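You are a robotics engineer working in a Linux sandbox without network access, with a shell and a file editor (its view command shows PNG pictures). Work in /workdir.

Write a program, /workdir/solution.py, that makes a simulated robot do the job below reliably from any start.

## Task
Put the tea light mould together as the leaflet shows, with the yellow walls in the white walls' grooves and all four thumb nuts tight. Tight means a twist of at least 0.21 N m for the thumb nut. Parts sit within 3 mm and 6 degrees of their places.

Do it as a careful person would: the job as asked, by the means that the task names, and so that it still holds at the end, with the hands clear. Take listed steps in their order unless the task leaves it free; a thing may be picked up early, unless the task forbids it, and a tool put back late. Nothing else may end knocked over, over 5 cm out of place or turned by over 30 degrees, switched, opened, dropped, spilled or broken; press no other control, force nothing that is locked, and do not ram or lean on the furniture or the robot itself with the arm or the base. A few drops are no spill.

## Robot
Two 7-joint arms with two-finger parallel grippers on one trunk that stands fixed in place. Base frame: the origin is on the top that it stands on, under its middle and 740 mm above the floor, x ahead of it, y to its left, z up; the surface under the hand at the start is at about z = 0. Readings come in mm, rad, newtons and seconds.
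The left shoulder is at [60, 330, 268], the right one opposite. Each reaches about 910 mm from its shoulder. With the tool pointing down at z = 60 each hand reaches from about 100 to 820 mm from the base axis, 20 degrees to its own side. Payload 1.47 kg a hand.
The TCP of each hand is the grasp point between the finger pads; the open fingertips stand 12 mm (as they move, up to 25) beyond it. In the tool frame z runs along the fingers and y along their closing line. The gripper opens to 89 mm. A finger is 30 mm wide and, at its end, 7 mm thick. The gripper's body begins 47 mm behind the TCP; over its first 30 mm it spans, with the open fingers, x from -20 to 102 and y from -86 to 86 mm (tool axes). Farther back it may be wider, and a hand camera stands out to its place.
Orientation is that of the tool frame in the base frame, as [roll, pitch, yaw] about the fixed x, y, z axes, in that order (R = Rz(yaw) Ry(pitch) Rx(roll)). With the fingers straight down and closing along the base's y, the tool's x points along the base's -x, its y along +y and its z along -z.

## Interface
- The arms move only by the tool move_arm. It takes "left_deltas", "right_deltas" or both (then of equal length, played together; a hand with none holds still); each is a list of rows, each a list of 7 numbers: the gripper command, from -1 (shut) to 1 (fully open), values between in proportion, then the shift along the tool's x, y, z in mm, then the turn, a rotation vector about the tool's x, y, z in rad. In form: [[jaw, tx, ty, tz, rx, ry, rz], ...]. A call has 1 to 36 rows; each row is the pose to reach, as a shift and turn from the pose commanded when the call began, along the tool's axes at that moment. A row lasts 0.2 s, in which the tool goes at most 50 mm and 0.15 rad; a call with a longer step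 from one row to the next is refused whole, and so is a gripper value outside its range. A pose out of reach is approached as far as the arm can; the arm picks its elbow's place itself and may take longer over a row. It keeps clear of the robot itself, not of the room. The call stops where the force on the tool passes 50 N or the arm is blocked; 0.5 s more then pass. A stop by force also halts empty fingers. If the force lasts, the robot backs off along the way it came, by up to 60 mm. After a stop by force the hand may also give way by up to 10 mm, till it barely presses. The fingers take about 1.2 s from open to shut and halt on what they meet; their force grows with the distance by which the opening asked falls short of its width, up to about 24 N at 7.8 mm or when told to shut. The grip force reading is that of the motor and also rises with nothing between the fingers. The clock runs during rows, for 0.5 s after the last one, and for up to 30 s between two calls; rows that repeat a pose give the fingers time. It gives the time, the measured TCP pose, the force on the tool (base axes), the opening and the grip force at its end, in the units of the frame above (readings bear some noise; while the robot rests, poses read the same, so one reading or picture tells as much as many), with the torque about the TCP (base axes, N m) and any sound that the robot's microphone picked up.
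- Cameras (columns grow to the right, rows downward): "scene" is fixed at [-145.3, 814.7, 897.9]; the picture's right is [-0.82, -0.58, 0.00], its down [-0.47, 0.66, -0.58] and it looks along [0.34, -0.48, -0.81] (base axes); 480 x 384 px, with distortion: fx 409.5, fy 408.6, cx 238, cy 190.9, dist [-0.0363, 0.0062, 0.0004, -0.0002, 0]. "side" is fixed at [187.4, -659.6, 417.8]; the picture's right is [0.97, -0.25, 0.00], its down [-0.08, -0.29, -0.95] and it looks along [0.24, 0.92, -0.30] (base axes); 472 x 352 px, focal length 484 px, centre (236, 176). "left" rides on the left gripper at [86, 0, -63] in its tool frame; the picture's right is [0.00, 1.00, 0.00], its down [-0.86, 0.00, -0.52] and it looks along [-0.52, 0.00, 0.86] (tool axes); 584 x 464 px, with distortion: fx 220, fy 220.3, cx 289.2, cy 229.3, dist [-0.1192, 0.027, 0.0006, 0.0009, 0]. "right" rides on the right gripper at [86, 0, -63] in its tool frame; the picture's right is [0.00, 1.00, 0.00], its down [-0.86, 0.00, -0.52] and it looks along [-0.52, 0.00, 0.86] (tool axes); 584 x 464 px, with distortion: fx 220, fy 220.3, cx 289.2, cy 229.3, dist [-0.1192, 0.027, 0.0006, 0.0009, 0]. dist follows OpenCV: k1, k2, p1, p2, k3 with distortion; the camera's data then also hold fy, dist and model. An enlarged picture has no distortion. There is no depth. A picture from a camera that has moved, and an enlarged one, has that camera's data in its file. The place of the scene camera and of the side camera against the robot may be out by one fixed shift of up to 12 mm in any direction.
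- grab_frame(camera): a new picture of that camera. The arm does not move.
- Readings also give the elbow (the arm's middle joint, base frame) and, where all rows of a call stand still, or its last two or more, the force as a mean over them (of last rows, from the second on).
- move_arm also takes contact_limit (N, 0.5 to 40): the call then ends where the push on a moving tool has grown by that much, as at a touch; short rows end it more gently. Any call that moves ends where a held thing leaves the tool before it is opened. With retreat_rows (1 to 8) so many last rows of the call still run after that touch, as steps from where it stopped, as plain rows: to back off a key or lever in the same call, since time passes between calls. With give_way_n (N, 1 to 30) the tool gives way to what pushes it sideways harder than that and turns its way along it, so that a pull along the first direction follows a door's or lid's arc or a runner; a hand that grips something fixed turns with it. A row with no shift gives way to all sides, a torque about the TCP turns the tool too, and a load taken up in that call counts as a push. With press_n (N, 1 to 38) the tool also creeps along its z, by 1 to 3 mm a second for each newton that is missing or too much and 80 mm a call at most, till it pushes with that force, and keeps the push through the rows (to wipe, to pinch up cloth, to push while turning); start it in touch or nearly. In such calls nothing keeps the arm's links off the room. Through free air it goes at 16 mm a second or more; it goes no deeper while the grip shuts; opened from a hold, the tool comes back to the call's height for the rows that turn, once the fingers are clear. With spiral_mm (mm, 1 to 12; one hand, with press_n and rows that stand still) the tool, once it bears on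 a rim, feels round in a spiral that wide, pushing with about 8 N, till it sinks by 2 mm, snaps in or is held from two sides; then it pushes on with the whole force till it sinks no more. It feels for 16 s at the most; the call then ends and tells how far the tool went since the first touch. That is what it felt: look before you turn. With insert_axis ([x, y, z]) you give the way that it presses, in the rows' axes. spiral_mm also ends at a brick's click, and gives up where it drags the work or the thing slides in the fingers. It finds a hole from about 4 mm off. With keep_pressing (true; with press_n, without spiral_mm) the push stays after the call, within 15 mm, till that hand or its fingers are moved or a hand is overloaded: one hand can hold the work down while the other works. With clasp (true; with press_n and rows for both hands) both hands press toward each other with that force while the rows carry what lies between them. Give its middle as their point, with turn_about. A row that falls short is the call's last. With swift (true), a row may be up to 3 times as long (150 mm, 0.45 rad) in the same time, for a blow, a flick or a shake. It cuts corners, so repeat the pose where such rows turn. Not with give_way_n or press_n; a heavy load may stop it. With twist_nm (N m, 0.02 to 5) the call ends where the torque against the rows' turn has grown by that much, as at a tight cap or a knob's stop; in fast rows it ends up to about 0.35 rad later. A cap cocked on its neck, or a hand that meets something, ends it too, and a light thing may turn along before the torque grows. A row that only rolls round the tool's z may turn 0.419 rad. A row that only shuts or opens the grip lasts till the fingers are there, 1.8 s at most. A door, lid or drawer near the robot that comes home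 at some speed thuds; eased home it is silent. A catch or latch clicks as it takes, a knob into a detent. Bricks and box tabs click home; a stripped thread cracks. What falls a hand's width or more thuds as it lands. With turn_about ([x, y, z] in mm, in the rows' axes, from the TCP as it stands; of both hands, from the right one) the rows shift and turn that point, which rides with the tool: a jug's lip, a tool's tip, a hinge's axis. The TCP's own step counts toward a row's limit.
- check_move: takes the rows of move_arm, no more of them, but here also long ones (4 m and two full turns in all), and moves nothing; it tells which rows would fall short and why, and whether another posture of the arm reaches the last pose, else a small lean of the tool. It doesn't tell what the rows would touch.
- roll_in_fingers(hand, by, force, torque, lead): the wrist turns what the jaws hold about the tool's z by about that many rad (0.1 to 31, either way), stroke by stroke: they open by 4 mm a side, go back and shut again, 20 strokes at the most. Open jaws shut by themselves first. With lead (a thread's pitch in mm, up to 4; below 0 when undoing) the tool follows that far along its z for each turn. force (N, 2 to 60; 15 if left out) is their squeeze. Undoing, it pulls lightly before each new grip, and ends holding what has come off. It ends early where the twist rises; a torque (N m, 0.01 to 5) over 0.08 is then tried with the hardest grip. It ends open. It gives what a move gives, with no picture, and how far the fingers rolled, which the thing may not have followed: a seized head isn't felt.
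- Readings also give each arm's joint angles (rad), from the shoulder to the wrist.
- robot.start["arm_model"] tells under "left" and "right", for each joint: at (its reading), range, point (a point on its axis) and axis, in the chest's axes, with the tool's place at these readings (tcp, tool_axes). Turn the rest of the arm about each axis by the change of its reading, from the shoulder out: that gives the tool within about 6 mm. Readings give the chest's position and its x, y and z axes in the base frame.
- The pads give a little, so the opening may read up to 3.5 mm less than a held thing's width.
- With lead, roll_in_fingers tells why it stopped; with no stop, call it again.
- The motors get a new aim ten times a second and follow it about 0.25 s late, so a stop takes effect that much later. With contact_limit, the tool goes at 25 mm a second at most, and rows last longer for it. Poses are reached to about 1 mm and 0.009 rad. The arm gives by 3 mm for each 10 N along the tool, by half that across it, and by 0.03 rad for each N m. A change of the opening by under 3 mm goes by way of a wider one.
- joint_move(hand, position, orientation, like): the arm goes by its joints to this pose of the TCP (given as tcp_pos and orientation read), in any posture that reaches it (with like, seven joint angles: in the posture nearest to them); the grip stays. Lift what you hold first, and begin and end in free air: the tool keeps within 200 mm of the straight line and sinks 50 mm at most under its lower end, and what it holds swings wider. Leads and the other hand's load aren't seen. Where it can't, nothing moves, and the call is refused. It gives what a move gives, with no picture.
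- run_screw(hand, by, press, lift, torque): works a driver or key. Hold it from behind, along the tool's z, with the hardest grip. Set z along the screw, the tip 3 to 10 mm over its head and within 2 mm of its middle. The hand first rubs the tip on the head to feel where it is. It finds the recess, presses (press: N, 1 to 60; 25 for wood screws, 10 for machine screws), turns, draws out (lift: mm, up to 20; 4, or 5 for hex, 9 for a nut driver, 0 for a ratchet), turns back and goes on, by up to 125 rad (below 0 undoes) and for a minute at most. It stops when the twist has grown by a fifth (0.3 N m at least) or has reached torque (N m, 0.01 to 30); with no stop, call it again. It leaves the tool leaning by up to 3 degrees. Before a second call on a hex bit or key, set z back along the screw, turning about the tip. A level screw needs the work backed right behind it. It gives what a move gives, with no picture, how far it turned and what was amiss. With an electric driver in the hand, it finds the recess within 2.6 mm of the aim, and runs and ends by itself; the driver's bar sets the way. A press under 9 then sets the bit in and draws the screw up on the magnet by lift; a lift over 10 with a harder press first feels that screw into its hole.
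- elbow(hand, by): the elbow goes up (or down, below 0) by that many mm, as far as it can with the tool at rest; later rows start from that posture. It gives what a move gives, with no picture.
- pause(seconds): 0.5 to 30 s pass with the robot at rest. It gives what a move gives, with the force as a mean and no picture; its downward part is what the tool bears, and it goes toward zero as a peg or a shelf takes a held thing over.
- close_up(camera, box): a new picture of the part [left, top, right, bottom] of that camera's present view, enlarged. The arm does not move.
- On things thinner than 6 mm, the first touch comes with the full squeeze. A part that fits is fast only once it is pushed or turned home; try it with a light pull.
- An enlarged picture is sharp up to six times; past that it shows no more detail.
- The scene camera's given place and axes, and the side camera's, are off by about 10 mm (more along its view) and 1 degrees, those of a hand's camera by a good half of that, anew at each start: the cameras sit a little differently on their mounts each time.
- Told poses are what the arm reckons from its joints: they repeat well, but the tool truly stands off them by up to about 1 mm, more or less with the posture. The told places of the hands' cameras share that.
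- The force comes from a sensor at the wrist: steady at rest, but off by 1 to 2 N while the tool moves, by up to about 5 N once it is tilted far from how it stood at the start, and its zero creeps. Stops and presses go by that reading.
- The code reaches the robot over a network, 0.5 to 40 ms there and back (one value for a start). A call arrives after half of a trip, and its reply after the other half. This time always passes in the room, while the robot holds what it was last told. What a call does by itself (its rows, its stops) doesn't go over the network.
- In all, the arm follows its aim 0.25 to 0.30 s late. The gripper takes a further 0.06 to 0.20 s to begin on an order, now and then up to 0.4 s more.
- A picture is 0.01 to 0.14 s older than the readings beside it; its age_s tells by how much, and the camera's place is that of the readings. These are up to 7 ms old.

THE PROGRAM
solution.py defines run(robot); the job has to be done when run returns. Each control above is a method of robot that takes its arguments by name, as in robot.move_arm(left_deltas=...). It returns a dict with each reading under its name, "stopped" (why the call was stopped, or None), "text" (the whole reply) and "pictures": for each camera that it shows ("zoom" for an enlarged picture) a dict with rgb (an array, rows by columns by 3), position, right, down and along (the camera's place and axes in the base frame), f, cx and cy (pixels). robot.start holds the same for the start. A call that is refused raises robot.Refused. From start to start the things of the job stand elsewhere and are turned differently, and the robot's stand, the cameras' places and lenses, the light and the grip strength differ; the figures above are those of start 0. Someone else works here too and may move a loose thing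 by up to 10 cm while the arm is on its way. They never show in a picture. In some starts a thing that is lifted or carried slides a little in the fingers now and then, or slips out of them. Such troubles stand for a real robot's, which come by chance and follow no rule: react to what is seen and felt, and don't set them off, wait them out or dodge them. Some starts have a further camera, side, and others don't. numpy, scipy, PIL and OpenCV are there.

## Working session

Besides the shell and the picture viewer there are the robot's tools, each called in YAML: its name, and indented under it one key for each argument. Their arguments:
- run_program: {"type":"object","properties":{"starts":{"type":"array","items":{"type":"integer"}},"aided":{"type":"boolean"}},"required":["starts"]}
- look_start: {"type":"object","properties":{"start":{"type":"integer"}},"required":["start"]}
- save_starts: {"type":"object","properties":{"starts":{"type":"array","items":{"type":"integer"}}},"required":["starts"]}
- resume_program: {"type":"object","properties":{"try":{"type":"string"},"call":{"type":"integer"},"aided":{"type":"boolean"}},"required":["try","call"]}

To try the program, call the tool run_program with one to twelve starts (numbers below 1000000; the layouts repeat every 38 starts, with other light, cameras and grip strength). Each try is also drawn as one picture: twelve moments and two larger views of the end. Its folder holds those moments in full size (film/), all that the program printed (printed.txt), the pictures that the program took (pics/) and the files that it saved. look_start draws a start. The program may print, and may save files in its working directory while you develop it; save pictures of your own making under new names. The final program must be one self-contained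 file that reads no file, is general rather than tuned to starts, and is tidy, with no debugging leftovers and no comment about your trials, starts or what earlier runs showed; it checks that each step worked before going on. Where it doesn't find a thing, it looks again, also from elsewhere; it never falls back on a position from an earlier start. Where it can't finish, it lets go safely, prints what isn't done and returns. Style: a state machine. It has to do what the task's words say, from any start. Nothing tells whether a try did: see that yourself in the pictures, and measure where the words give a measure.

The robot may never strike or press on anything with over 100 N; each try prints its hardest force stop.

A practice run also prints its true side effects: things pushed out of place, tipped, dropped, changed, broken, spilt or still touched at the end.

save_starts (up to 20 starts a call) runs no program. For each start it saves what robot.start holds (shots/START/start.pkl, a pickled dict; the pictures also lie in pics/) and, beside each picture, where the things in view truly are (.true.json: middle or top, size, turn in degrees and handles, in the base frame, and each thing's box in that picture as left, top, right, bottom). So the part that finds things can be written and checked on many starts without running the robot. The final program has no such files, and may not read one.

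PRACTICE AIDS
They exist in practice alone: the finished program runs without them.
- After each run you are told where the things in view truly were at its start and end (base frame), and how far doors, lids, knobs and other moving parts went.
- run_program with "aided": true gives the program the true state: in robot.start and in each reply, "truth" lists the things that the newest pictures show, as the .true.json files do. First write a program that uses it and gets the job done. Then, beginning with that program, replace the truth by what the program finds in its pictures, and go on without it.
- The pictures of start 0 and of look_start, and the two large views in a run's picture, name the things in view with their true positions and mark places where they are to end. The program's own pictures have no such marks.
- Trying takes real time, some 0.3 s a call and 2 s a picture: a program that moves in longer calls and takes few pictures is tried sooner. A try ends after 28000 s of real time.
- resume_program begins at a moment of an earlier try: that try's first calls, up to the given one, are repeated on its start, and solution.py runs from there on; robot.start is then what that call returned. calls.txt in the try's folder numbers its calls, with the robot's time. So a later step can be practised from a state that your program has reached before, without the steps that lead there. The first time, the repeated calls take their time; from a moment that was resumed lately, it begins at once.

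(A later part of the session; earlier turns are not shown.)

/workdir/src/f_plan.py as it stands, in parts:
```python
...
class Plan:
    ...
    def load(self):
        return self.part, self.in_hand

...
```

```bash
cd /workdir && cat dev/probe.py && python3 - <<'E'
import pickle
d=pickle.load(open('runs/028_start98/probe.pkl','rb'))
print(len(d))
import numpy as np
for (tool,room,price,effort),n,texts in d:
    z=tool[:3,2] if tool.shape==(4,4) else None
    print(np.round(tool[:3,3]),np.round(tool[:3,2],2),np.round(tool[:3,0],2),round(room,1),round(price,1),round(effort,1),n,len(texts),texts[-1][:110].replace('\n',' '))
E
```

```text
C=[([[0.8924, 0.2588, -0.3696, 151.4699], [0.2391, -0.9659, -0.099, -378.5343], [-0.3827, 0.0, -0.9239, 30.0503], [0.0, 0.0, 0.0, 1.0]], (4.0), (2.5), (9.7)), ([[-0.0, -1.0, 0.0, 146.0], [-0.866, 0.0, 0.5, -387.3989], [-0.5, 0.0, -0.866, 30.3754], [0.0, 0.0, 0.0, 1.0]], (4.1), (3.1), (8.0)), ([[0.8365, 0.2588, -0.483, 153.1467], [0.2241, -0.9659, -0.1294, -378.085], [-0.5, 0.0, -0.866, 30.3754], [0.0, 0.0, 0.0, 1.0]], (3.6), (3.1), (6.2)), ([[0.75, 0.5, -0.433, 152.4076], [0.433, -0.866, -0.25, -376.3006], [-0.5, 0.0, -0.866, 30.3754], [0.0, 0.0, 0.0, 1.0]], (3.2), (3.1), (8.0)), ([[0.8924, 0.2588, -0.3696, 151.4699], [0.2391, -0.9659, -0.099, -378.5343], [-0.3827, 0.0, -0.9239, 30.0503], [0.0, 0.0, 0.0, 1.0]], (4.0), (3.5), (9.7)), ([[0.8924, 0.2588, -0.3696, 148.1616], [0.2391, -0.9659, -0.099, -379.4208], [-0.3827, 0.0, -0.9239, 30.0503], [0.0, 0.0, 0.0, 1.0]], (1.3), (3.8), (10.6)), ([[-0.0, -1.0, 0.0, 146.0], [-0.866, 0.0, 0.5, -387.3989], [-0.5, 0.0, -0.866, 30.3754], [0.0, 0.0, 0.0, 1.0]], (4.1), (4.1), (8.0)), ([[0.8365, 0.2588, -0.483, 153.1467], [0.2241, -0.9659, -0.1294, -378.085], [-0.5, 0.0, -0.866, 30.3754], [0.0, 0.0, 0.0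, 1.0]], (3.6), (4.1), (6.2)), ([[0.75, 0.5, -0.433, 152.4076], [0.433, -0.866, -0.25, -376.3006], [-0.5, 0.0, -0.866, 30.3754], [0.0, 0.0, 0.0, 1.0]], (3.2), (4.1), (8.0)), ([[0.8365, 0.2588, -0.483, 149.8384], [0.2241, -0.9659, -0.1294, -378.9715], [-0.5, 0.0, -0.866, 30.3754], [0.0, 0.0, 0.0, 1.0]], (4.8), (4.3), (7.1)), ([[0.8924, 0.2588, -0.3696, 154.7782], [0.2391, -0.9659, -0.099, -377.6479], [-0.3827, 0.0, -0.9239, 30.0503], [0.0, 0.0, 0.0, 1.0]], (5.2), (4.3), (8.8)), ([[-0.0, -1.0, 0.0, 146.0], [-0.866, 0.0, 0.5, -383.9739], [-0.5, 0.0, -0.866, 30.3754], [0.0, 0.0, 0.0, 1.0]], (4.1), (4.3), (8.7)), ([[0.75, 0.5, -0.433, 149.4415], [0.433, -0.866, -0.25, -378.0131], [-0.5, 0.0, -0.866, 30.3754], [0.0, 0.0, 0.0, 1.0]], (3.7), (4.3), (8.7)), ([[0.8924, 0.2588, -0.3696, 148.1616], [0.2391, -0.9659, -0.099, -379.4208], [-0.3827, 0.0, -0.9239, 30.0503], [0.0, 0.0, 0.0, 1.0]], (1.3), (4.8), (10.6)), ([[-0.2241, -0.9659, 0.1294, 143.1986], [-0.8365, 0.2588, 0.483, -390.455], [-0.5, 0.0, -0.866, 30.3754], [0.0, 0.0, 0.0, 1.0]], (1.7), (5.1), (9.9)), ([[-0.0, -1.0, 0.0, 146.0], [-0.866, 0.0, 0.5, -390.8239], [-0.5, 0.0, -0.866, 30.3754], [0.0, 0.0, 0.0, 1.0]], (3.2), (5.1), (7.3)), ([[0.8365, 0.2588, -0.483, 156.455], [0.2241, -0.9659, -0.1294, -377.1986], [-0.5, 0.0, -0.866, 30.3754], [0.0, 0.0, 0.0, 1.0]], (3.4), (5.1), (5.4)), ([[0.75, 0.5, -0.433, 155.3737], [0.433, -0.866, -0.25, -374.5881], [-0.5, 0.0, -0.866, 30.3754], [0.0, 0.0, 0.0, 1.0]], (3.4), (5.1), (7.3)), ([[0.6124, 0.7071, -0.3536, 153.6536], [0.6124, -0.7071, -0.3536, -372.3464], [-0.5, 0.0, -0.866, 30.3754], [0.0, 0.0, 0.0, 1.0]], (1.3), (5.1), (10.0)), ([[0.8365, 0.2588, -0.483, 149.8384], [0.2241, -0.9659, -0.1294, -378.9715], [-0.5, 0.0, -0.866, 30.3754], [0.0, 0.0, 0.0, 1.0]], (4.8), (5.3), (7.1)),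 ([[0.8924, 0.2588, -0.3696, 154.7782], [0.2391, -0.9659, -0.099, -377.6479], [-0.3827, 0.0, -0.9239, 30.0503], [0.0, 0.0, 0.0, 1.0]], (5.2), (5.3), (8.8)), ([[-0.0, -1.0, 0.0, 146.0], [-0.866, 0.0, 0.5, -383.9739], [-0.5, 0.0, -0.866, 30.3754], [0.0, 0.0, 0.0, 1.0]], (4.1), (5.3), (8.7)), ([[0.75, 0.5, -0.433, 149.4415], [0.433, -0.866, -0.25, -378.0131], [-0.5, 0.0, -0.866, 30.3754], [0.0, 0.0, 0.0, 1.0]], (3.7), (5.3), (8.7)), ([[0.8365, 0.2588, -0.483, 146.5302], [0.2241, -0.9659, -0.1294, -379.8579], [-0.5, 0.0, -0.866, 30.3754], [0.0, 0.0, 0.0, 1.0]], (2.4), (5.8), (7.9)), ([[-0.0, -1.0, 0.0, 146.0], [-0.866, 0.0, 0.5, -380.5489], [-0.5, 0.0, -0.866, 30.3754], [0.0, 0.0, 0.0, 1.0]], (3.2), (5.8), (9.4)), ([[0.75, 0.5, -0.433, 146.4753], [0.433, -0.866, -0.25, -379.7256], [-0.5, 0.0, -0.866, 30.3754], [0.0, 0.0, 0.0, 1.0]], (3.1), (5.8), (9.4)), ([[-0.3536, -0.7071, -0.6124, 155.0617], [-0.3536, 0.7071, -0.6124, -370.9383], [0.866, 0.0, -0.5, 26.7892], [0.0, 0.0, 0.0, 1.0]], (3.8), (6.0), (6.3)), ([[-0.2241, -0.9659, 0.1294, 143.1986], [-0.8365, 0.2588, 0.483, -390.455], [-0.5, 0.0, -0.866, 30.3754], [0.0, 0.0, 0.0, 1.0]], (1.7), (6.1), (9.9)), ([[-0.0, -1.0, 0.0, 146.0], [-0.866, 0.0, 0.5, -390.8239], [-0.5, 0.0, -0.866, 30.3754], [0.0, 0.0, 0.0, 1.0]], (3.2), (6.1), (7.3)), ([[0.8365, 0.2588, -0.483, 156.455], [0.2241, -0.9659, -0.1294, -377.1986], [-0.5, 0.0, -0.866, 30.3754], [0.0, 0.0, 0.0, 1.0]], (3.4), (6.1), (5.4)), ([[0.75, 0.5, -0.433, 155.3737], [0.433, -0.866, -0.25, -374.5881], [-0.5, 0.0, -0.866, 30.3754], [0.0, 0.0, 0.0, 1.0]], (3.4), (6.1), (7.3)), ([[0.6124, 0.7071, -0.3536, 153.6536], [0.6124, -0.7071, -0.3536, -372.3464], [-0.5, 0.0, -0.866, 30.3754], [0.0, 0.0, 0.0, 1.0]], (1.3), (6.1), (10.0)), ([[-0.0, -1.0, 0.0, 146.0], [-0.9239, 0.0, 0.3827,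 -392.5128], [-0.3827, 0.0, -0.9239, 30.0503], [0.0, 0.0, 0.0, 1.0]], (2.7), (6.3), (11.1)), ([[0.8924, 0.2588, -0.3696, 158.0865], [0.2391, -0.9659, -0.099, -376.7614], [-0.3827, 0.0, -0.9239, 30.0503], [0.0, 0.0, 0.0, 1.0]], (5.7), (6.3), (7.9)), ([[0.8001, 0.5, -0.3314, 156.8364], [0.4619, -0.866, -0.1913, -373.7436], [-0.3827, 0.0, -0.9239, 30.0503], [0.0, 0.0, 0.0, 1.0]], (2.4), (6.3), (11.1)), ([[0.8365, 0.2588, -0.483, 146.5302], [0.2241, -0.9659, -0.1294, -379.8579], [-0.5, 0.0, -0.866, 30.3754], [0.0, 0.0, 0.0, 1.0]], (2.4), (6.8), (7.9)), ([[-0.0, -1.0, 0.0, 146.0], [-0.866, 0.0, 0.5, -387.3989], [-0.5, 0.0, -0.866, 34.3152], [0.0, 0.0, 0.0, 1.0]], (5.7), (6.8), (8.0)), ([[0.8365, 0.2588, -0.483, 153.1467], [0.2241, -0.9659, -0.1294, -378.085], [-0.5, 0.0, -0.866, 34.3152], [0.0, 0.0, 0.0, 1.0]], (5.8), (6.8), (6.2)), ([[0.75, 0.5, -0.433, 152.4076], [0.433, -0.866, -0.25, -376.3006], [-0.5, 0.0, -0.866, 34.3152], [0.0, 0.0, 0.0, 1.0]], (5.7), (6.8), (8.0)), ([[-0.0, -1.0, 0.0, 146.0], [-0.866, 0.0, 0.5, -380.5489], [-0.5, 0.0, -0.866, 30.3754], [0.0, 0.0, 0.0, 1.0]], (3.2), (6.8), (9.4)), ([[0.75, 0.5, -0.433, 146.4753], [0.433, -0.866, -0.25, -379.7256], [-0.5, 0.0, -0.866, 30.3754], [0.0, 0.0, 0.0, 1.0]], (3.1), (6.8), (9.4)), ([[0.8924, 0.2588, -0.3696, 151.4699], [0.2391, -0.9659, -0.099, -378.5343], [-0.3827, 0.0, -0.9239, 35.1713], [0.0, 0.0, 0.0, 1.0]], (2.7), (7.0), (9.7)), ([[-0.3536, -0.7071, -0.6124, 155.0617], [-0.3536, 0.7071, -0.6124, -370.9383], [0.866, 0.0, -0.5, 26.7892], [0.0, 0.0, 0.0, 1.0]], (3.8), (7.0), (6.3)), ([[-0.1913, -0.866, -0.4619, 152.8356], [-0.3314, 0.5, -0.8001, -368.1603], [0.9239, 0.0, -0.3827, 24.7479], [0.0, 0.0, 0.0, 1.0]], (2.1), (7.1), (9.5)), ([[0.1913, 0.866, 0.4619, 139.1644], [0.3314, -0.5, 0.8001, -391.8397], [0.9239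, 0.0, -0.3827, 24.7479], [0.0, 0.0, 0.0, 1.0]], (2.3), (7.1), (9.4)), ([[-0.2706, -0.7071, -0.6533, 155.6671], [-0.2706, 0.7071, -0.6533, -370.3329], [0.9239, 0.0, -0.3827, 24.7479], [0.0, 0.0, 0.0, 1.0]], (4.5), (7.1), (6.0)), ([[-0.0, -1.0, 0.0, 146.0], [-0.9239, 0.0, 0.3827, -392.5128], [-0.3827, 0.0, -0.9239, 30.0503], [0.0, 0.0, 0.0, 1.0]], (2.7), (7.3), (11.1)), ([[0.8924, 0.2588, -0.3696, 158.0865], [0.2391, -0.9659, -0.099, -376.7614], [-0.3827, 0.0, -0.9239, 30.0503], [0.0, 0.0, 0.0, 1.0]], (5.7), (7.3), (7.9)), ([[0.8001, 0.5, -0.3314, 156.8364], [0.4619, -0.866, -0.1913, -373.7436], [-0.3827, 0.0, -0.9239, 30.0503], [0.0, 0.0, 0.0, 1.0]], (2.4), (7.3), (11.1)), ([[-0.0, -1.0, 0.0, 146.0], [-0.866, 0.0, 0.5, -383.9739], [-0.5, 0.0, -0.866, 34.3152], [0.0, 0.0, 0.0, 1.0]], (5.1), (7.5), (8.7)), ([[0.8365, 0.2588, -0.483, 149.8384], [0.2241, -0.9659, -0.1294, -378.9715], [-0.5, 0.0, -0.866, 34.3152], [0.0, 0.0, 0.0, 1.0]], (5.7), (7.5), (7.1)), ([[0.75, 0.5, -0.433, 149.4415], [0.433, -0.866, -0.25, -378.0131], [-0.5, 0.0, -0.866, 34.3152], [0.0, 0.0, 0.0, 1.0]], (4.9), (7.5), (8.7)), ([[-0.2241, -0.9659, 0.1294, 142.3121], [-0.8365, 0.2588, 0.483, -393.7633], [-0.5, 0.0, -0.866, 30.3754], [0.0, 0.0, 0.0, 1.0]], (2.3), (7.5), (9.1)), ([[-0.0, -1.0, 0.0, 146.0], [-0.866, 0.0, 0.5, -394.2489], [-0.5, 0.0, -0.866, 30.3754], [0.0, 0.0, 0.0, 1.0]], (2.7), (7.5), (6.6)), ([[0.8365, 0.2588, -0.483, 159.7633], [0.2241, -0.9659, -0.1294, -376.3121], [-0.5, 0.0, -0.866, 30.3754], [0.0, 0.0, 0.0, 1.0]], (2.5), (7.5), (4.6)), ([[0.75, 0.5, -0.433, 158.3399], [0.433, -0.866, -0.25, -372.8756], [-0.5, 0.0, -0.866, 30.3754], [0.0, 0.0, 0.0, 1.0]], (3.4), (7.5), (6.6)), ([[0.6124, 0.7071, -0.3536, 156.0755], [0.6124, -0.7071, -0.3536, -369.9245], [-0.5, 0.0, -0.866, 30.3754], [0.0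, 0.0, 0.0, 1.0]], (4.1), (7.5), (9.1)), ([[0.8924, 0.2588, -0.3696, 148.1616], [0.2391, -0.9659, -0.099, -379.4208], [-0.3827, 0.0, -0.9239, 35.1713], [0.0, 0.0, 0.0, 1.0]], (1.9), (7.5), (10.6)), ([[-0.3536, -0.7071, -0.6124, 152.6399], [-0.3536, 0.7071, -0.6124, -373.3601], [0.866, 0.0, -0.5, 26.7892], [0.0, 0.0, 0.0, 1.0]], (3.1), (7.6), (7.0)), ([[-0.3536, -0.7071, -0.6124, 157.4835], [-0.3536, 0.7071, -0.6124, -368.5165], [0.866, 0.0, -0.5, 26.7892], [0.0, 0.0, 0.0, 1.0]], (4.9), (8.0), (5.7)), ([[-0.1913, -0.866, -0.4619, 152.8356], [-0.3314, 0.5, -0.8001, -368.1603], [0.9239, 0.0, -0.3827, 24.7479], [0.0, 0.0, 0.0, 1.0]], (2.1), (8.1), (9.5)), ([[0.1913, 0.866, 0.4619, 139.1644], [0.3314, -0.5, 0.8001, -391.8397], [0.9239, 0.0, -0.3827, 24.7479], [0.0, 0.0, 0.0, 1.0]], (2.3), (8.1), (9.4)), ([[-0.2706, -0.7071, -0.6533, 155.6671], [-0.2706, 0.7071, -0.6533, -370.3329], [0.9239, 0.0, -0.3827, 24.7479], [0.0, 0.0, 0.0, 1.0]], (4.5), (8.1), (6.0)), ([[-0.2241, -0.9659, 0.1294, 142.3121], [-0.8365, 0.2588, 0.483, -393.7633], [-0.5, 0.0, -0.866, 30.3754], [0.0, 0.0, 0.0, 1.0]], (2.3), (8.5), (9.1)), ([[-0.0, -1.0, 0.0, 146.0], [-0.866, 0.0, 0.5, -394.2489], [-0.5, 0.0, -0.866, 30.3754], [0.0, 0.0, 0.0, 1.0]], (2.7), (8.5), (6.6)), ([[0.8365, 0.2588, -0.483, 159.7633], [0.2241, -0.9659, -0.1294, -376.3121], [-0.5, 0.0, -0.866, 30.3754], [0.0, 0.0, 0.0, 1.0]], (2.5), (8.5), (4.6)), ([[0.75, 0.5, -0.433, 158.3399], [0.433, -0.866, -0.25, -372.8756], [-0.5, 0.0, -0.866, 30.3754], [0.0, 0.0, 0.0, 1.0]], (3.4), (8.5), (6.6)), ([[0.6124, 0.7071, -0.3536, 156.0755], [0.6124, -0.7071, -0.3536, -369.9245], [-0.5, 0.0, -0.866, 30.3754], [0.0, 0.0, 0.0, 1.0]], (4.1), (8.5), (9.1)), ([[-0.3536, -0.7071, -0.6124, 155.0617], [-0.3536, 0.7071, -0.6124, -370.9383], [0.866, 0.0, -0.5,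 28.8989], [0.0, 0.0, 0.0, 1.0]], (3.8), (8.5), (6.3)), ([[-0.3536, -0.7071, -0.6124, 152.6399], [-0.3536, 0.7071, -0.6124, -373.3601], [0.866, 0.0, -0.5, 26.7892], [0.0, 0.0, 0.0, 1.0]], (3.1), (8.6), (7.0)), ([[0.8365, 0.2588, -0.483, 146.5302], [0.2241, -0.9659, -0.1294, -379.8579], [-0.5, 0.0, -0.866, 34.3152], [0.0, 0.0, 0.0, 1.0]], (5.2), (8.7), (7.9)), ([[-0.2706, -0.7071, -0.6533, 153.2452], [-0.2706, 0.7071, -0.6533, -372.7548], [0.9239, 0.0, -0.3827, 24.7479], [0.0, 0.0, 0.0, 1.0]], (3.9), (8.7), (6.4)), ([[-0.1913, -0.866, -0.4619, 151.1231], [-0.3314, 0.5, -0.8001, -371.1264], [0.9239, 0.0, -0.3827, 24.7479], [0.0, 0.0, 0.0, 1.0]], (2.1), (8.7), (10.0)), ([[0.1913, 0.866, 0.4619, 140.8769], [0.3314, -0.5, 0.8001, -388.8736], [0.9239, 0.0, -0.3827, 24.7479], [0.0, 0.0, 0.0, 1.0]], (2.1), (8.7), (10.0)), ([[-0.0, -1.0, 0.0, 146.0], [-0.866, 0.0, 0.5, -380.5489], [-0.5, 0.0, -0.866, 34.3152], [0.0, 0.0, 0.0, 1.0]], (4.1), (8.8), (9.4)), ([[0.75, 0.5, -0.433, 146.4753], [0.433, -0.866, -0.25, -379.7256], [-0.5, 0.0, -0.866, 34.3152], [0.0, 0.0, 0.0, 1.0]], (4.4), (8.8), (9.4)), ([[-0.1913, -0.866, -0.4619, 154.5481], [-0.3314, 0.5, -0.8001, -365.1942], [0.9239, 0.0, -0.3827, 24.7479], [0.0, 0.0, 0.0, 1.0]], (3.6), (8.8), (9.0)), ([[0.1913, 0.866, 0.4619, 137.4519], [0.3314, -0.5, 0.8001, -394.8058], [0.9239, 0.0, -0.3827, 24.7479], [0.0, 0.0, 0.0, 1.0]], (3.8), (8.8), (8.9)), ([[-0.2706, -0.7071, -0.6533, 158.0889], [-0.2706, 0.7071, -0.6533, -367.9111], [0.9239, 0.0, -0.3827, 24.7479], [0.0, 0.0, 0.0, 1.0]], (7.0), (8.8), (5.7)), ([[-0.3536, -0.7071, -0.6124, 157.4835], [-0.3536, 0.7071, -0.6124, -368.5165], [0.866, 0.0, -0.5, 26.7892], [0.0, 0.0, 0.0, 1.0]], (4.9), (9.0), (5.7)), ([[-0.3536, -0.7071, -0.6124, 150.218], [-0.3536, 0.7071, -0.6124, -375.782], [0.866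, 0.0, -0.5, 26.7892], [0.0, 0.0, 0.0, 1.0]], (2.6), (9.4), (7.6)), ([[-0.1913, -0.866, -0.4619, 152.8356], [-0.3314, 0.5, -0.8001, -368.1603], [0.9239, 0.0, -0.3827, 27.1628], [0.0, 0.0, 0.0, 1.0]], (2.7), (9.7), (9.5)), ([[0.1913, 0.866, 0.4619, 139.1644], [0.3314, -0.5, 0.8001, -391.8397], [0.9239, 0.0, -0.3827, 27.1628], [0.0, 0.0, 0.0, 1.0]], (2.9), (9.7), (9.4)), ([[-0.2706, -0.7071, -0.6533, 155.6671], [-0.2706, 0.7071, -0.6533, -370.3329], [0.9239, 0.0, -0.3827, 27.1628], [0.0, 0.0, 0.0, 1.0]], (5.0), (9.7), (6.0)), ([[-0.2706, -0.7071, -0.6533, 153.2452], [-0.2706, 0.7071, -0.6533, -372.7548], [0.9239, 0.0, -0.3827, 24.7479], [0.0, 0.0, 0.0, 1.0]], (3.9), (9.7), (6.4)), ([[-0.1913, -0.866, -0.4619, 151.1231], [-0.3314, 0.5, -0.8001, -371.1264], [0.9239, 0.0, -0.3827, 24.7479], [0.0, 0.0, 0.0, 1.0]], (2.1), (9.7), (10.0)), ([[0.1913, 0.866, 0.4619, 140.8769], [0.3314, -0.5, 0.8001, -388.8736], [0.9239, 0.0, -0.3827, 24.7479], [0.0, 0.0, 0.0, 1.0]], (2.1), (9.7), (10.0)), ([[-0.1913, -0.866, -0.4619, 154.5481], [-0.3314, 0.5, -0.8001, -365.1942], [0.9239, 0.0, -0.3827, 24.7479], [0.0, 0.0, 0.0, 1.0]], (3.6), (9.8), (9.0)), ([[0.1913, 0.866, 0.4619, 137.4519], [0.3314, -0.5, 0.8001, -394.8058], [0.9239, 0.0, -0.3827, 24.7479], [0.0, 0.0, 0.0, 1.0]], (3.8), (9.8), (8.9)), ([[-0.2706, -0.7071, -0.6533, 158.0889], [-0.2706, 0.7071, -0.6533, -367.9111], [0.9239, 0.0, -0.3827, 24.7479], [0.0, 0.0, 0.0, 1.0]], (7.0), (9.8), (5.7)), ([[-0.3536, -0.7071, -0.6124, 152.6399], [-0.3536, 0.7071, -0.6124, -373.3601], [0.866, 0.0, -0.5, 28.8989], [0.0, 0.0, 0.0, 1.0]], (2.1), (10.2), (7.0)), ([[-0.3536, -0.7071, -0.6124, 150.218], [-0.3536, 0.7071, -0.6124, -375.782], [0.866, 0.0, -0.5, 26.7892], [0.0, 0.0, 0.0, 1.0]], (2.6), (10.4), (7.6)), ([[-0.2706, -0.7071, -0.6533, 150.8234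], [-0.2706, 0.7071, -0.6533, -375.1766], [0.9239, 0.0, -0.3827, 24.7479], [0.0, 0.0, 0.0, 1.0]], (3.1), (10.5), (7.0)), ([[-0.3536, -0.7071, -0.6124, 157.4835], [-0.3536, 0.7071, -0.6124, -368.5165], [0.866, 0.0, -0.5, 28.8989], [0.0, 0.0, 0.0, 1.0]], (3.9), (10.7), (5.7)), ([[-0.1913, -0.866, -0.4619, 154.5481], [-0.3314, 0.5, -0.8001, -365.1942], [0.9239, 0.0, -0.3827, 27.1628], [0.0, 0.0, 0.0, 1.0]], (3.6), (11.5), (9.0)), ([[0.1913, 0.866, 0.4619, 137.4519], [0.3314, -0.5, 0.8001, -394.8058], [0.9239, 0.0, -0.3827, 27.1628], [0.0, 0.0, 0.0, 1.0]], (3.8), (11.5), (8.9)), ([[-0.2706, -0.7071, -0.6533, 158.0889], [-0.2706, 0.7071, -0.6533, -367.9111], [0.9239, 0.0, -0.3827, 27.1628], [0.0, 0.0, 0.0, 1.0]], (7.0), (11.5), (5.7)), ([[-0.2706, -0.7071, -0.6533, 153.2452], [-0.2706, 0.7071, -0.6533, -372.7548], [0.9239, 0.0, -0.3827, 27.1628], [0.0, 0.0, 0.0, 1.0]], (4.5), (11.5), (6.4)), ([[-0.2706, -0.7071, -0.6533, 150.8234], [-0.2706, 0.7071, -0.6533, -375.1766], [0.9239, 0.0, -0.3827, 24.7479], [0.0, 0.0, 0.0, 1.0]], (3.1), (11.5), (7.0)), ([[-0.1913, -0.866, -0.4619, 151.1231], [-0.3314, 0.5, -0.8001, -371.1264], [0.9239, 0.0, -0.3827, 27.1628], [0.0, 0.0, 0.0, 1.0]], (2.1), (11.6), (10.0)), ([[0.1913, 0.866, 0.4619, 140.8769], [0.3314, -0.5, 0.8001, -388.8736], [0.9239, 0.0, -0.3827, 27.1628], [0.0, 0.0, 0.0, 1.0]], (2.1), (11.6), (10.0)), ([[-0.3536, -0.7071, -0.6124, 159.9054], [-0.3536, 0.7071, -0.6124, -366.0946], [0.866, 0.0, -0.5, 26.7892], [0.0, 0.0, 0.0, 1.0]], (6.2), (11.7), (5.1)), ([[-0.2706, -0.7071, -0.6533, 160.5107], [-0.2706, 0.7071, -0.6533, -365.4893], [0.9239, 0.0, -0.3827, 24.7479], [0.0, 0.0, 0.0, 1.0]], (7.6), (11.8), (5.3)), ([[-0.1913, -0.866, -0.4619, 156.2606], [-0.3314, 0.5, -0.8001, -362.228], [0.9239, 0.0, -0.3827, 24.7479], [0.0, 0.0, 0.0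, 1.0]], (3.9), (11.9), (8.4)), ([[0.1913, 0.866, 0.4619, 135.7394], [0.3314, -0.5, 0.8001, -397.772], [0.9239, 0.0, -0.3827, 24.7479], [0.0, 0.0, 0.0, 1.0]], (3.9), (11.9), (8.3)), ([[-0.3536, -0.7071, -0.6124, 150.218], [-0.3536, 0.7071, -0.6124, -375.782], [0.866, 0.0, -0.5, 28.8989], [0.0, 0.0, 0.0, 1.0]], (0.7), (12.3), (7.6)), ([[-0.3536, -0.7071, -0.6124, 159.9054], [-0.3536, 0.7071, -0.6124, -366.0946], [0.866, 0.0, -0.5, 26.7892], [0.0, 0.0, 0.0, 1.0]], (6.2), (12.7), (5.1)), ([[-0.2706, -0.7071, -0.6533, 160.5107], [-0.2706, 0.7071, -0.6533, -365.4893], [0.9239, 0.0, -0.3827, 24.7479], [0.0, 0.0, 0.0, 1.0]], (7.6), (12.8), (5.3)), ([[-0.1913, -0.866, -0.4619, 156.2606], [-0.3314, 0.5, -0.8001, -362.228], [0.9239, 0.0, -0.3827, 24.7479], [0.0, 0.0, 0.0, 1.0]], (3.9), (12.9), (8.4)), ([[0.1913, 0.866, 0.4619, 135.7394], [0.3314, -0.5, 0.8001, -397.772], [0.9239, 0.0, -0.3827, 24.7479], [0.0, 0.0, 0.0, 1.0]], (3.9), (12.9), (8.3)), ([[-0.2706, -0.7071, -0.6533, 150.8234], [-0.2706, 0.7071, -0.6533, -375.1766], [0.9239, 0.0, -0.3827, 27.1628], [0.0, 0.0, 0.0, 1.0]], (3.1), (13.5), (7.0)), ([[-0.1913, -0.866, -0.4619, 156.2606], [-0.3314, 0.5, -0.8001, -362.228], [0.9239, 0.0, -0.3827, 27.1628], [0.0, 0.0, 0.0, 1.0]], (3.9), (15.2), (8.4)), ([[0.1913, 0.866, 0.4619, 135.7394], [0.3314, -0.5, 0.8001, -397.772], [0.9239, 0.0, -0.3827, 27.1628], [0.0, 0.0, 0.0, 1.0]], (3.9), (15.2), (8.3)), ([[-0.2706, -0.7071, -0.6533, 160.5107], [-0.2706, 0.7071, -0.6533, -365.4893], [0.9239, 0.0, -0.3827, 27.1628], [0.0, 0.0, 0.0, 1.0]], (7.9), (15.2), (5.3))]
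def run(robot):
    import pickle
    job=Job(robot); L,R=job.hands
    for h in job.hands: h.line(raised(h.aim,380-h.aim[2,3]))
    job.park(L); job.travel(R,tool_pose(300,-330,300,0)); out=[]
    for c in C:
        tool=np.array(c[0]); tool[:3,:3]=Rotation.from_matrix(tool[:3,:3]).as_matrix(); first,*lower=stand_offs(R,tool)
        way=thinned(R.sweep(R.aim,R.present_roll(),first,round_shoulder=True),8)+lower+[tool]; res=[]
        for o in (8,27,31,35,43):
            R.set_opening(o); t=robot.check_move(right_deltas=R.rows(way+[raised(tool,3)@shift(z=-50)]))['text']; res.append(t)
            if 'fall short' in t: break
        out.append((c,len(way),res))
    pickle.dump(out,open('probe.pkl','wb'))
114Traceback (most recent call last):
  File "<stdin>", line 6, in <module>
AttributeError: 'list' object has no attribute 'shape'
```

```bash
cd /workdir && cat src/0_head.py src/a_geometry.py src/b_parts.py
```

```text
"""Puts the tea light mould together: cores, long walls, short walls, clamp bars, thumb nuts.

The hand cameras find everything by fitting models of the parts to edges in the pictures.  A state
machine takes one part at a time from the table to its seat and checks each step by sight and feel.
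Lengths are in millimetres, angles in radians.
"""

import functools
import itertools
import math

import cv2
import numpy as np
from scipy.optimize import least_squares
from scipy.spatial import ConvexHull
from scipy.spatial.transform import Rotation

# What a surface looks like.  HOLE marks the rim of a hole, which is darker inside.
BLUE, PINK, YELLOW, PALE, DARK, METAL, NOT_TABLE, HOLE = range(8)
COLOURED = (BLUE, PINK, YELLOW, PALE)       # without bare metal, whose glints make false edges


# ----------------------------------------------------------------------------
# Rigid transforms (4 x 4 matrices, millimetres)
# ----------------------------------------------------------------------------

X_AXIS, Y_AXIS, UP = np.eye(3)


def frame(rotation=None, origin=(0, 0, 0)):
    pose = np.eye(4)
    if rotation is not None:
        pose[:3, :3] = rotation
    pose[:3, 3] = origin
    return pose


def shift(x=0.0, y=0.0, z=0.0):
    return frame(None, (x, y, z))


def upright(x, y, z, yaw=0.0):
    c, s = math.cos(yaw), math.sin(yaw)
    return frame([[c, -s, 0], [s, c, 0], [0, 0, 1]], (x, y, z))


def nudge(step):
    """The transform of a shift (step[:3]) and a rotation vector (step[3:6])."""
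    return frame(cv2.Rodrigues(np.asarray(step[3:6], float))[0], step[:3])


def turned(axis, angle):
    return frame(cv2.Rodrigues(axis * angle)[0])


def inverse(pose):
    return frame(pose[:3, :3].T, -pose[:3, :3].T @ pose[:3, 3])


def apply(pose, points):
    return np.asarray(points, float) @ pose[:3, :3].T + pose[:3, 3]


def turn_of(pose):
    return Rotation.from_matrix(pose[:3, :3]).as_rotvec()


def angle_between(a, b):
    return float(np.linalg.norm(turn_of(inverse(a) @ b)))


def tilted(pose, old, new):
    """The pose turned about its own origin, the short way, so that direction `old` becomes `new`."""
    axis = np.cross(old, new)
    sine = np.linalg.norm(axis)
    turn = turned(axis / sine if sine > 1e-9 else Y_AXIS, math.atan2(sine, old @ new))
    return frame((turn @ pose)[:3, :3], pose[:3, 3])


def raised(pose, by):
    return shift(z=by) @ pose


def yaw_of(pose):
    return math.atan2(pose[1, 0], pose[0, 0])


def on_table(pose):
    return upright(*pose[:2, 3], 0, yaw_of(pose))


def wrap(angle, period=2 * math.pi):
    return (angle + period / 2) % period - period / 2


def unit(vectors):
    return vectors / np.maximum(np.linalg.norm(vectors, axis=-1, keepdims=True), 1e-12)


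def cross(a, b):
    return np.array([a[1] * b[2] - a[2] * b[1], a[2] * b[0] - a[0] * b[2], a[0] * b[1] - a[1] * b[0]])


def square_to(axis, vector):
    """The direction of that part of the vector which is at right angles to the axis."""
    rest = vector - (vector @ axis) * axis
    return rest / max(math.sqrt(rest @ rest), 1e-12)


def gap(a, b):
    """Horizontal distance between two poses."""
    return float(np.linalg.norm(a[:2, 3] - b[:2, 3]))


# ----------------------------------------------------------------------------
# Shapes: convex solids that hide things, and the edges that a camera can see
# ----------------------------------------------------------------------------


def rectangle(length, width):
    return np.array([[1, -1], [1, 1], [-1, 1], [-1, -1]]) * (length / 2, width / 2)


def polygon(radius, sides, centre=(0, 0), phase=0.0):
    angles = phase + np.arange(sides) * 2 * math.pi / sides
    return np.c_[np.cos(angles), np.sin(angles)] * radius + centre


class Shape:
    """Edge samples carry the normals of the two faces that meet there and the tint of the solid."""

    def __init__(self, *tints):
        self.tints = tints          # those for which the whole shape can be mistaken
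        self.solids = []
        self.corners = np.zeros((0, 3))
        self._samples = []
        self._hulls = []

    def edge(self, a, b, face1, face2, tint, step, bevel=0.0, outline_only=False):
        a, b = np.asarray(a, float), np.asarray(b, float)
        count = max(1, int(round(np.linalg.norm(b - a) / step)))
        for part in (np.arange(count) + 0.5) / count:
            self._samples.append([*(a + (b - a) * part), *unit(b - a), *face1, *face2,
                                  tint, bevel, outline_only])

    def solid(self, points):
        points = np.asarray(points, float)
        self._hulls.append(ConvexHull(points))
        self.solids.append(np.unique(self._hulls[-1].equations.round(5), axis=0))
        self.corners = np.vstack([self.corners, points])
        return self

    def post(self, centre, radius, low, high):
        return self.solid([[*p, z] for p in polygon(radius * 1.03, 12, centre) for z in (low, high)])

    def block(self, x, y, z):
        return self.solid(list(itertools.product(x, y, z)))

    def prism(self, outline, low, high, tint, step=4.0, bevel=0.0, smooth=False):
        """An upright prism; with a bevel, the outline and heights are those of its inner core."""
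        outline = np.asarray(outline, float)
        ahead = np.roll(outline, -1, axis=0)
        along = unit(ahead - outline)
        sides = np.c_[along[:, 1], -along[:, 0], np.zeros(len(outline))]
        for i, (a, b) in enumerate(zip(outline, ahead)):
            self.edge([*a, high], [*b, high], UP, sides[i], tint, step, bevel)
            self.edge([*a, low], [*b, low], -UP, sides[i], tint, step, bevel)
            if np.cross(sides[i - 1], sides[i])[2] > 0:
                self.edge([*a, low], [*a, high], sides[i - 1], sides[i], tint, step, bevel, smooth)
        outer = outline + bevel * (sides + np.roll(sides, 1, axis=0))[:, :2]
        return self.solid([[*p, z] for p in outer for z in (low - bevel, high + bevel)])

    def hole(self, centre, radius, height, facing=1):
        for way in polygon(1.0, 16):
            point, along = np.r_[centre + radius * way, height], np.array([-way[1], way[0], 0])
            self.edge(point - 0.01 * along, point + 0.01 * along, facing * UP, np.r_[-way, 0], HOLE, 1.0)
        return self

    def add(self, other, pose):
        for hull in other._hulls:
            self.solid(apply(pose, hull.points))
        vectors = other.samples[:, :12].reshape(-1, 4, 3) @ pose[:3, :3].T
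        vectors[:, 0] += pose[:3, 3]
        self._samples += np.c_[vectors.reshape(-1, 12), other.samples[:, 12:]].tolist()
        return self

    def bottom(self, pose):
        return apply(pose, self.corners)[:, 2].min()

    def samples(self):
        return np.array(self._samples, float)

    def skin(self):
        """Points along the edges of the solids, for measuring clearances."""
        points = [self.corners]
        for hull in self._hulls:
            for face, beside in enumerate(hull.neighbors):
                for k, other in enumerate(beside):
                    if other > face and hull.equations[face, :3] @ hull.equations[other, :3] < 0.999:
                        a, b = hull.points[np.delete(hull.simplices[face], k)]
                        points.append(np.linspace(a, b, 2 + int(np.linalg.norm(b - a) / 7))[1:-1])
        return np.vstack(points)

    def ball(self):
        middle = (self.corners.min(axis=0) + self.corners.max(axis=0)) / 2
        return middle, np.linalg.norm(self.corners - middle, axis=1).max()

    def first_hit(self, pose, eye, points, margin=0.0):
        """At what fraction of the way from the eye to each point the shape is met; 1 where it is not."""
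        back = inverse(pose)
        start, rays = apply(back, eye), apply(back, points) - apply(back, eye)
        middle, radius = self.ball
        near = np.linalg.norm(np.cross(unit(rays), middle - start), axis=1) < radius + 2 * abs(margin)
        rays, hits = rays[near], np.ones(len(rays))
        for planes in self.solids if len(rays) else ():
            room = margin - planes[:, 3] - planes[:, :3] @ start
            rate = rays @ planes[:, :3].T
            with np.errstate(divide="ignore", invalid="ignore"):
                crossing = room / rate
            enter = np.maximum(np.where(rate < 0, crossing, 0.0).max(axis=1), 0.0)
            leave = np.where(rate >= 0, crossing, 1.0).min(axis=1)
            hits[near] = np.minimum(hits[near], np.where(enter < leave, enter, 1.0))
        return hits

    def hides(self, pose, eye, points, margin=0.0):
        return self.first_hit(pose, eye, points, margin) < 1

    def depth(self, pose, points):
        """Roughly how far each point is outside the shape (negative inside)."""
        local = apply(inverse(pose), points)
        return np.min([(local @ p[:, :3].T + p[:, 3]).max(axis=1) for p in self.solids], axis=0)

    def visible_edges(self, pose, eye, others=()):
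        """Edge points, tangents and outward normals (own frame), tints, and which are outlines."""
        table = self.samples
        own_eye = apply(inverse(pose), eye)
        sight = unit(own_eye - table[:, 0:3])
        front1 = np.sum(sight * table[:, 6:9], axis=1)
        front2 = np.sum(sight * table[:, 9:12], axis=1)
        outline = (front1 > 0) != (front2 > 0)
        crease = (front1 > 0.08) & (front2 > 0.08) & (table[:, 14] == 0)
        rim = table[:, 12] == HOLE
        keep = np.where(rim, front1 > 0.2, outline | crease)
        table, sight, outline, rim = table[keep], sight[keep], outline[keep], rim[keep]
        middle = unit(table[:, 6:9] + table[:, 9:12])
        across = unit(np.cross(table[:, 3:6], sight))
        across *= np.where(np.sum(across * middle, axis=1) < 0, -1.0, 1.0)[:, None]
        outward = np.where(rim[:, None], table[:, 9:12], np.where(outline[:, None], across, middle))
        points = table[:, 0:3] + outward * table[:, 13:14]
        clear = np.where(rim[:, None], table[:, 6:9], outward) * (0.3 + 0.5 * table[:, 13:14])
        seen = ~self.hides(np.eye(4), own_eye, points + clear)
        for shape, place, margin in others:
            seen &= ~shape.hides(place, eye, apply(pose, points), margin)
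        tints = table[:, 12].astype(int)
        return points[seen], table[seen, 3:6], outward[seen], tints[seen], (outline | rim)[seen]


def separation(shape, pose, other, place, enough):
    """A lower bound on the distance between two shapes, worked out only up to `enough`."""
    nearest = enough
    for (one, at), (two, to) in itertools.permutations([(shape, pose), (other, place)]):
        middle, radius = two.ball
        if np.linalg.norm(apply(to, middle) - apply(at, one.ball[0])) > radius + one.ball[1] + enough:
            break
        points = apply(inverse(to) @ at, one.skin)
        inside = (points > two.corners.min(axis=0) - enough) & (points < two.corners.max(axis=0) + enough)
        points = points[inside.all(axis=1)]
        if len(points):
            nearest = min(nearest, two.depth(np.eye(4), points).min())
    return nearest


# ----------------------------------------------------------------------------
# The kit, the other things on the table, and the gripper
# ----------------------------------------------------------------------------

PLATE_TOP, MAT_TOP, PIN_TOP, STUD_TOP = 14.0, 20.0, 27.0, 77.0
STUD_X, STUD_Y, PIN_X, GROOVE_X = 92.0, 38.0, 34.0, 77.0
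WALL_TOP = MAT_TOP + 40.0
BAR_TOP = WALL_TOP + 8.0
STUDS = [(i * STUD_X, j * STUD_Y) for i, j in ((1, 1), (-1, -1), (1, -1), (-1, 1))]
REST_TOP = 12.0


def plate_shape():
    shape = Shape().prism(rectangle(248.4, 138.4), 0.8, PLATE_TOP - 0.8, METAL, 6.0, bevel=0.8)
    shape.prism(rectangle(231.0, 111.0), PLATE_TOP + 0.5, MAT_TOP - 0.5, BLUE, 4.0, bevel=0.5)
    for stud in STUDS:
        shape.prism(polygon(2.85, 20, stud), MAT_TOP, STUD_TOP - 0.7, METAL, 5.0, smooth=True)
    for side in (1, -1):
        shape.post((side * PIN_X, 0), 3.0, MAT_TOP, PIN_TOP)
    return shape


def core_shape():
    shape = Shape(PINK).prism(polygon(19.5, 40), -9, 9, PINK, 3.0, bevel=0.5, smooth=True)
    return shape.hole((0, 0), 3.3, -9.5, -1)


def long_wall_shape():
    """The grooves are on the +y side."""
    outline = [(110, -10), (110, 10)]
    for x in (GROOVE_X, -GROOVE_X):
        outline += [(x + 6.8, 10), (x + 6.8, 5.2), (x - 6.8, 5.2), (x - 6.8, 10)]
    shape = Shape(PALE, METAL).prism(outline + [(-110, 10), (-110, -10)], -20, 20, PALE, 4.0)
    for x, side in itertools.product((STUD_X, -STUD_X), (1, -1)):
        shape.hole((x, 0), 3.7, 20 * side, side)
    return shape


def short_wall_shape():
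    return Shape(YELLOW).prism(rectangle(62.6, 9.6), -18.8, 18.8, YELLOW, 2.5, bevel=1.2)


def bar_shape():
    shape = Shape(METAL, PALE).prism(rectangle(104, 36), -4, 4, METAL, 3.0)
    for x, side in itertools.product((STUD_Y, -STUD_Y), (1, -1)):
        shape.hole((x, 0), 3.7, 4 * side, side)
    return shape


def nut_shape():
    """A knob on a narrow brass hub."""
    shape = Shape(DARK).prism(polygon(13.7, 36), -3.5, 7.5, DARK, 3.0, smooth=True).post((0, 0), 7, -7.5, -3.5)
    return shape.hole((0, 0), 3.1, 7.5)


def leaflet_shape():
    """A board that leans away along +x from its foot at x = 0."""
    shape, top = Shape(PALE, METAL, DARK, YELLOW), np.array([160.0, 0, 265])
    front = unit(np.array([-265.0, 0, 160]))
    shape.edge((0, -210, 0), (0, 210, 0), front, -UP, PALE, 10.0)
    for side in (1, -1):
        shape.edge((0, 210 * side, 0), top + (0, 210 * side, 0), front, (0, side, 0), PALE, 10.0)
    return shape.solid([(x, y, z) for x, z in ((0, 0), (160, 265), (193, 0)) for y in (210, -210)])


class Mark:
    """A feature that tells which way round a part is: its points differ in colour from plain ones."""

    def __init__(self, points, plain, facing, channels):
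        self.points, self.plain = np.array(points, float), np.array(plain, float)
        self.facing, self.channels = facing, channels


def ring(radius, height, count=8):
    return np.c_[polygon(radius, count), np.full(count, height)]


GROOVE_MARKS = [Mark([(x + dx, 7.6, 20 * side) for dx in (-3, 0, 3)], [(x + dx, 7.6, 20 * side) for dx in (-13, 14, -18)],
                     side * UP, (2, 2, 1)) for x in (GROOVE_X, -GROOVE_X) for side in (1, -1)]
HOLE_MARKS = [Mark(ring(1.0, -9.5, 4), ring(9.0, -9.5), -UP, (0, 0, 1))]
HUB_MARKS = [Mark(ring(5.3, -7.5), ring(11.5, -3.5), -UP, (0, 1, 0))] + [
    Mark([7 * way - 5.5 * UP], [13.7 * way + 2 * UP], way, (0, 1, 0)) for way in ring(1, 0)]


class Kind:
    """A kind of part.  Its frame is at its middle, z up, and the fingers close along its y to seat it."""

    def __init__(self, name, shape, size, seats, entry, guided, tip_height, symmetry, marks=()):
        self.name, self.shape, self.tint, self.seats = name, shape, shape.tints[0], seats
        self.size = np.array(size, float)
        self.length, self.width, self.height = size
        self.entry = entry              # height at which its underside first meets the mould
        self.guided = guided            # height over its seat from which it can be pressed home without jamming
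        self.tip_height = tip_height    # of the fingertips over its underside
        self.round = symmetry is None
        self.turns = np.arange(24) * math.pi / 12 if self.round else symmetry   # about z, leaving it the same
        self.marks = marks
        self.edges = shape.samples[shape.samples[:, 12] == self.tint]
        body = shift(z=self.edges[:, 2].mean())
        self.flip = body @ turned(Y_AXIS if self.round else UP, math.pi) @ inverse(body)    # only marks show it

    @property
    def outline(self):
        return polygon(self.width / 2, 16) if self.round else rectangle(self.length, self.width)

    def regrips(self, up):
        """How often a part that lies with this direction of its own upward has to be turned to stand right."""
        axis = np.abs(up).argmax()
        if axis == 2:
            return 2 if self.round and up[2] < 0 else 0
        return 2 if axis == 1 and self.length > FULL_OPENING else 1


PLATE = plate_shape()
CORE = Kind("mould core", core_shape(), (40, 40, 19), [upright(s * PIN_X, 0, MAT_TOP + 9.5) for s in (1, -1)],
            PIN_TOP, 6.0, 3.5, None, HOLE_MARKS)
LONG_WALL = Kind("long wall", long_wall_shape(), (220, 20, 40),
                 [upright(0, -STUD_Y, MAT_TOP + 20), upright(0, STUD_Y, MAT_TOP + 20, math.pi)],
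                 STUD_TOP, 9.0, 21.0, (0,), GROOVE_MARKS)
SHORT_WALL = Kind("short wall", short_wall_shape(), (65, 12, 40),
                  [upright(s * GROOVE_X, 0, MAT_TOP + 20, math.pi / 2) for s in (1, -1)],
                  WALL_TOP, 39.0, 21.0, (0, math.pi))
BAR = Kind("clamp bar", bar_shape(), (104, 36, 8),
           [upright(s * STUD_X, 0, WALL_TOP + 4, math.pi / 2) for s in (1, -1)],
           STUD_TOP, 7.0, 1.5, (0, math.pi))
NUT = Kind("thumb nut", nut_shape(), (27.4, 27.4, 15), [upright(x, y, BAR_TOP + 7.5) for x, y in STUDS],
           STUD_TOP, 12.0, 3.5, None, HUB_MARKS)
LEAFLET_ORDER = (CORE, LONG_WALL, SHORT_WALL, BAR, NUT)

LEAFLET = leaflet_shape()
CLOCK = Shape(DARK, PALE, METAL).prism(polygon(110, 48), 40, 52, NOT_TABLE, 15.0, smooth=True).post((0, 0), 71, 0, 40)
BAR_REST = (Shape(YELLOW, PINK).block((17, 27), (-60, 60), (0, REST_TOP)).block((-27, -17), (-60, 60), (0, REST_TOP))
            .block((-17, 17), (-5, 5), (0, 5)))
ARM_BASE = (Shape(PALE, METAL).post((0, 0), 65, 0, 12).post((0, 0), 49, 0, 160).post((0, 0), 85, 160, 340)
            .block((-110, 0), (-35, 35), (0, 60)))
TRUNK = (Shape(DARK, PALE, METAL).post((0, 0), 52, 0, 75).block((-115, 68), (-30, 30), (70, 105))
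         .solid([(x + dx, y, z) for x, z in ((0, 100), (-110, 760)) for dx in (-25, 25) for y in (-25, 25)]))

FULL_OPENING = 89.0


def fingertip(opening):
    """How far the fingertips stand beyond the TCP; they swing out on links as they close."""
    return math.sqrt(54.7 ** 2 - (opening / 2 - 9) ** 2) - 29.7


@functools.lru_cache(maxsize=None)
def gripper(opening, with_camera=True):
    shape, half, tip = Shape(), opening / 2, fingertip(opening)
    for s in (1, -1):
        shape.block((-15.3, 15.3), (s * half, s * (half + 7.5)), (tip - 39, tip))
        shape.block((-9.5, 9.5), (s * half, s * (half + 14)), (tip - 40, tip - 9))
        shape.block((-14, 14), (s * min(half, 25), s * (half + 18)), (-47, tip - 36))
        links = ((half + 5, tip - 40), (half + 18, tip - 40), (min(half + 49, 88), tip - 58),
                 (min(half + 49, 88), tip - 76), (45, -85))
        shape.solid([(x, s * y, z) for x in (-8, 8) for y, z in links])
    shape.solid([(s * x, y, z) for s in (1, -1) for x, z in ((24, -43), (34, -140)) for y in (-50, 50)])
    if with_camera:
        shape.block((-52, -25), (-18, 18), (-108, -68)).block((60, 106), (-24, 24), (-95, -52))
        shape.post((0, 0), 50, -300, -140)
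    return shape
```

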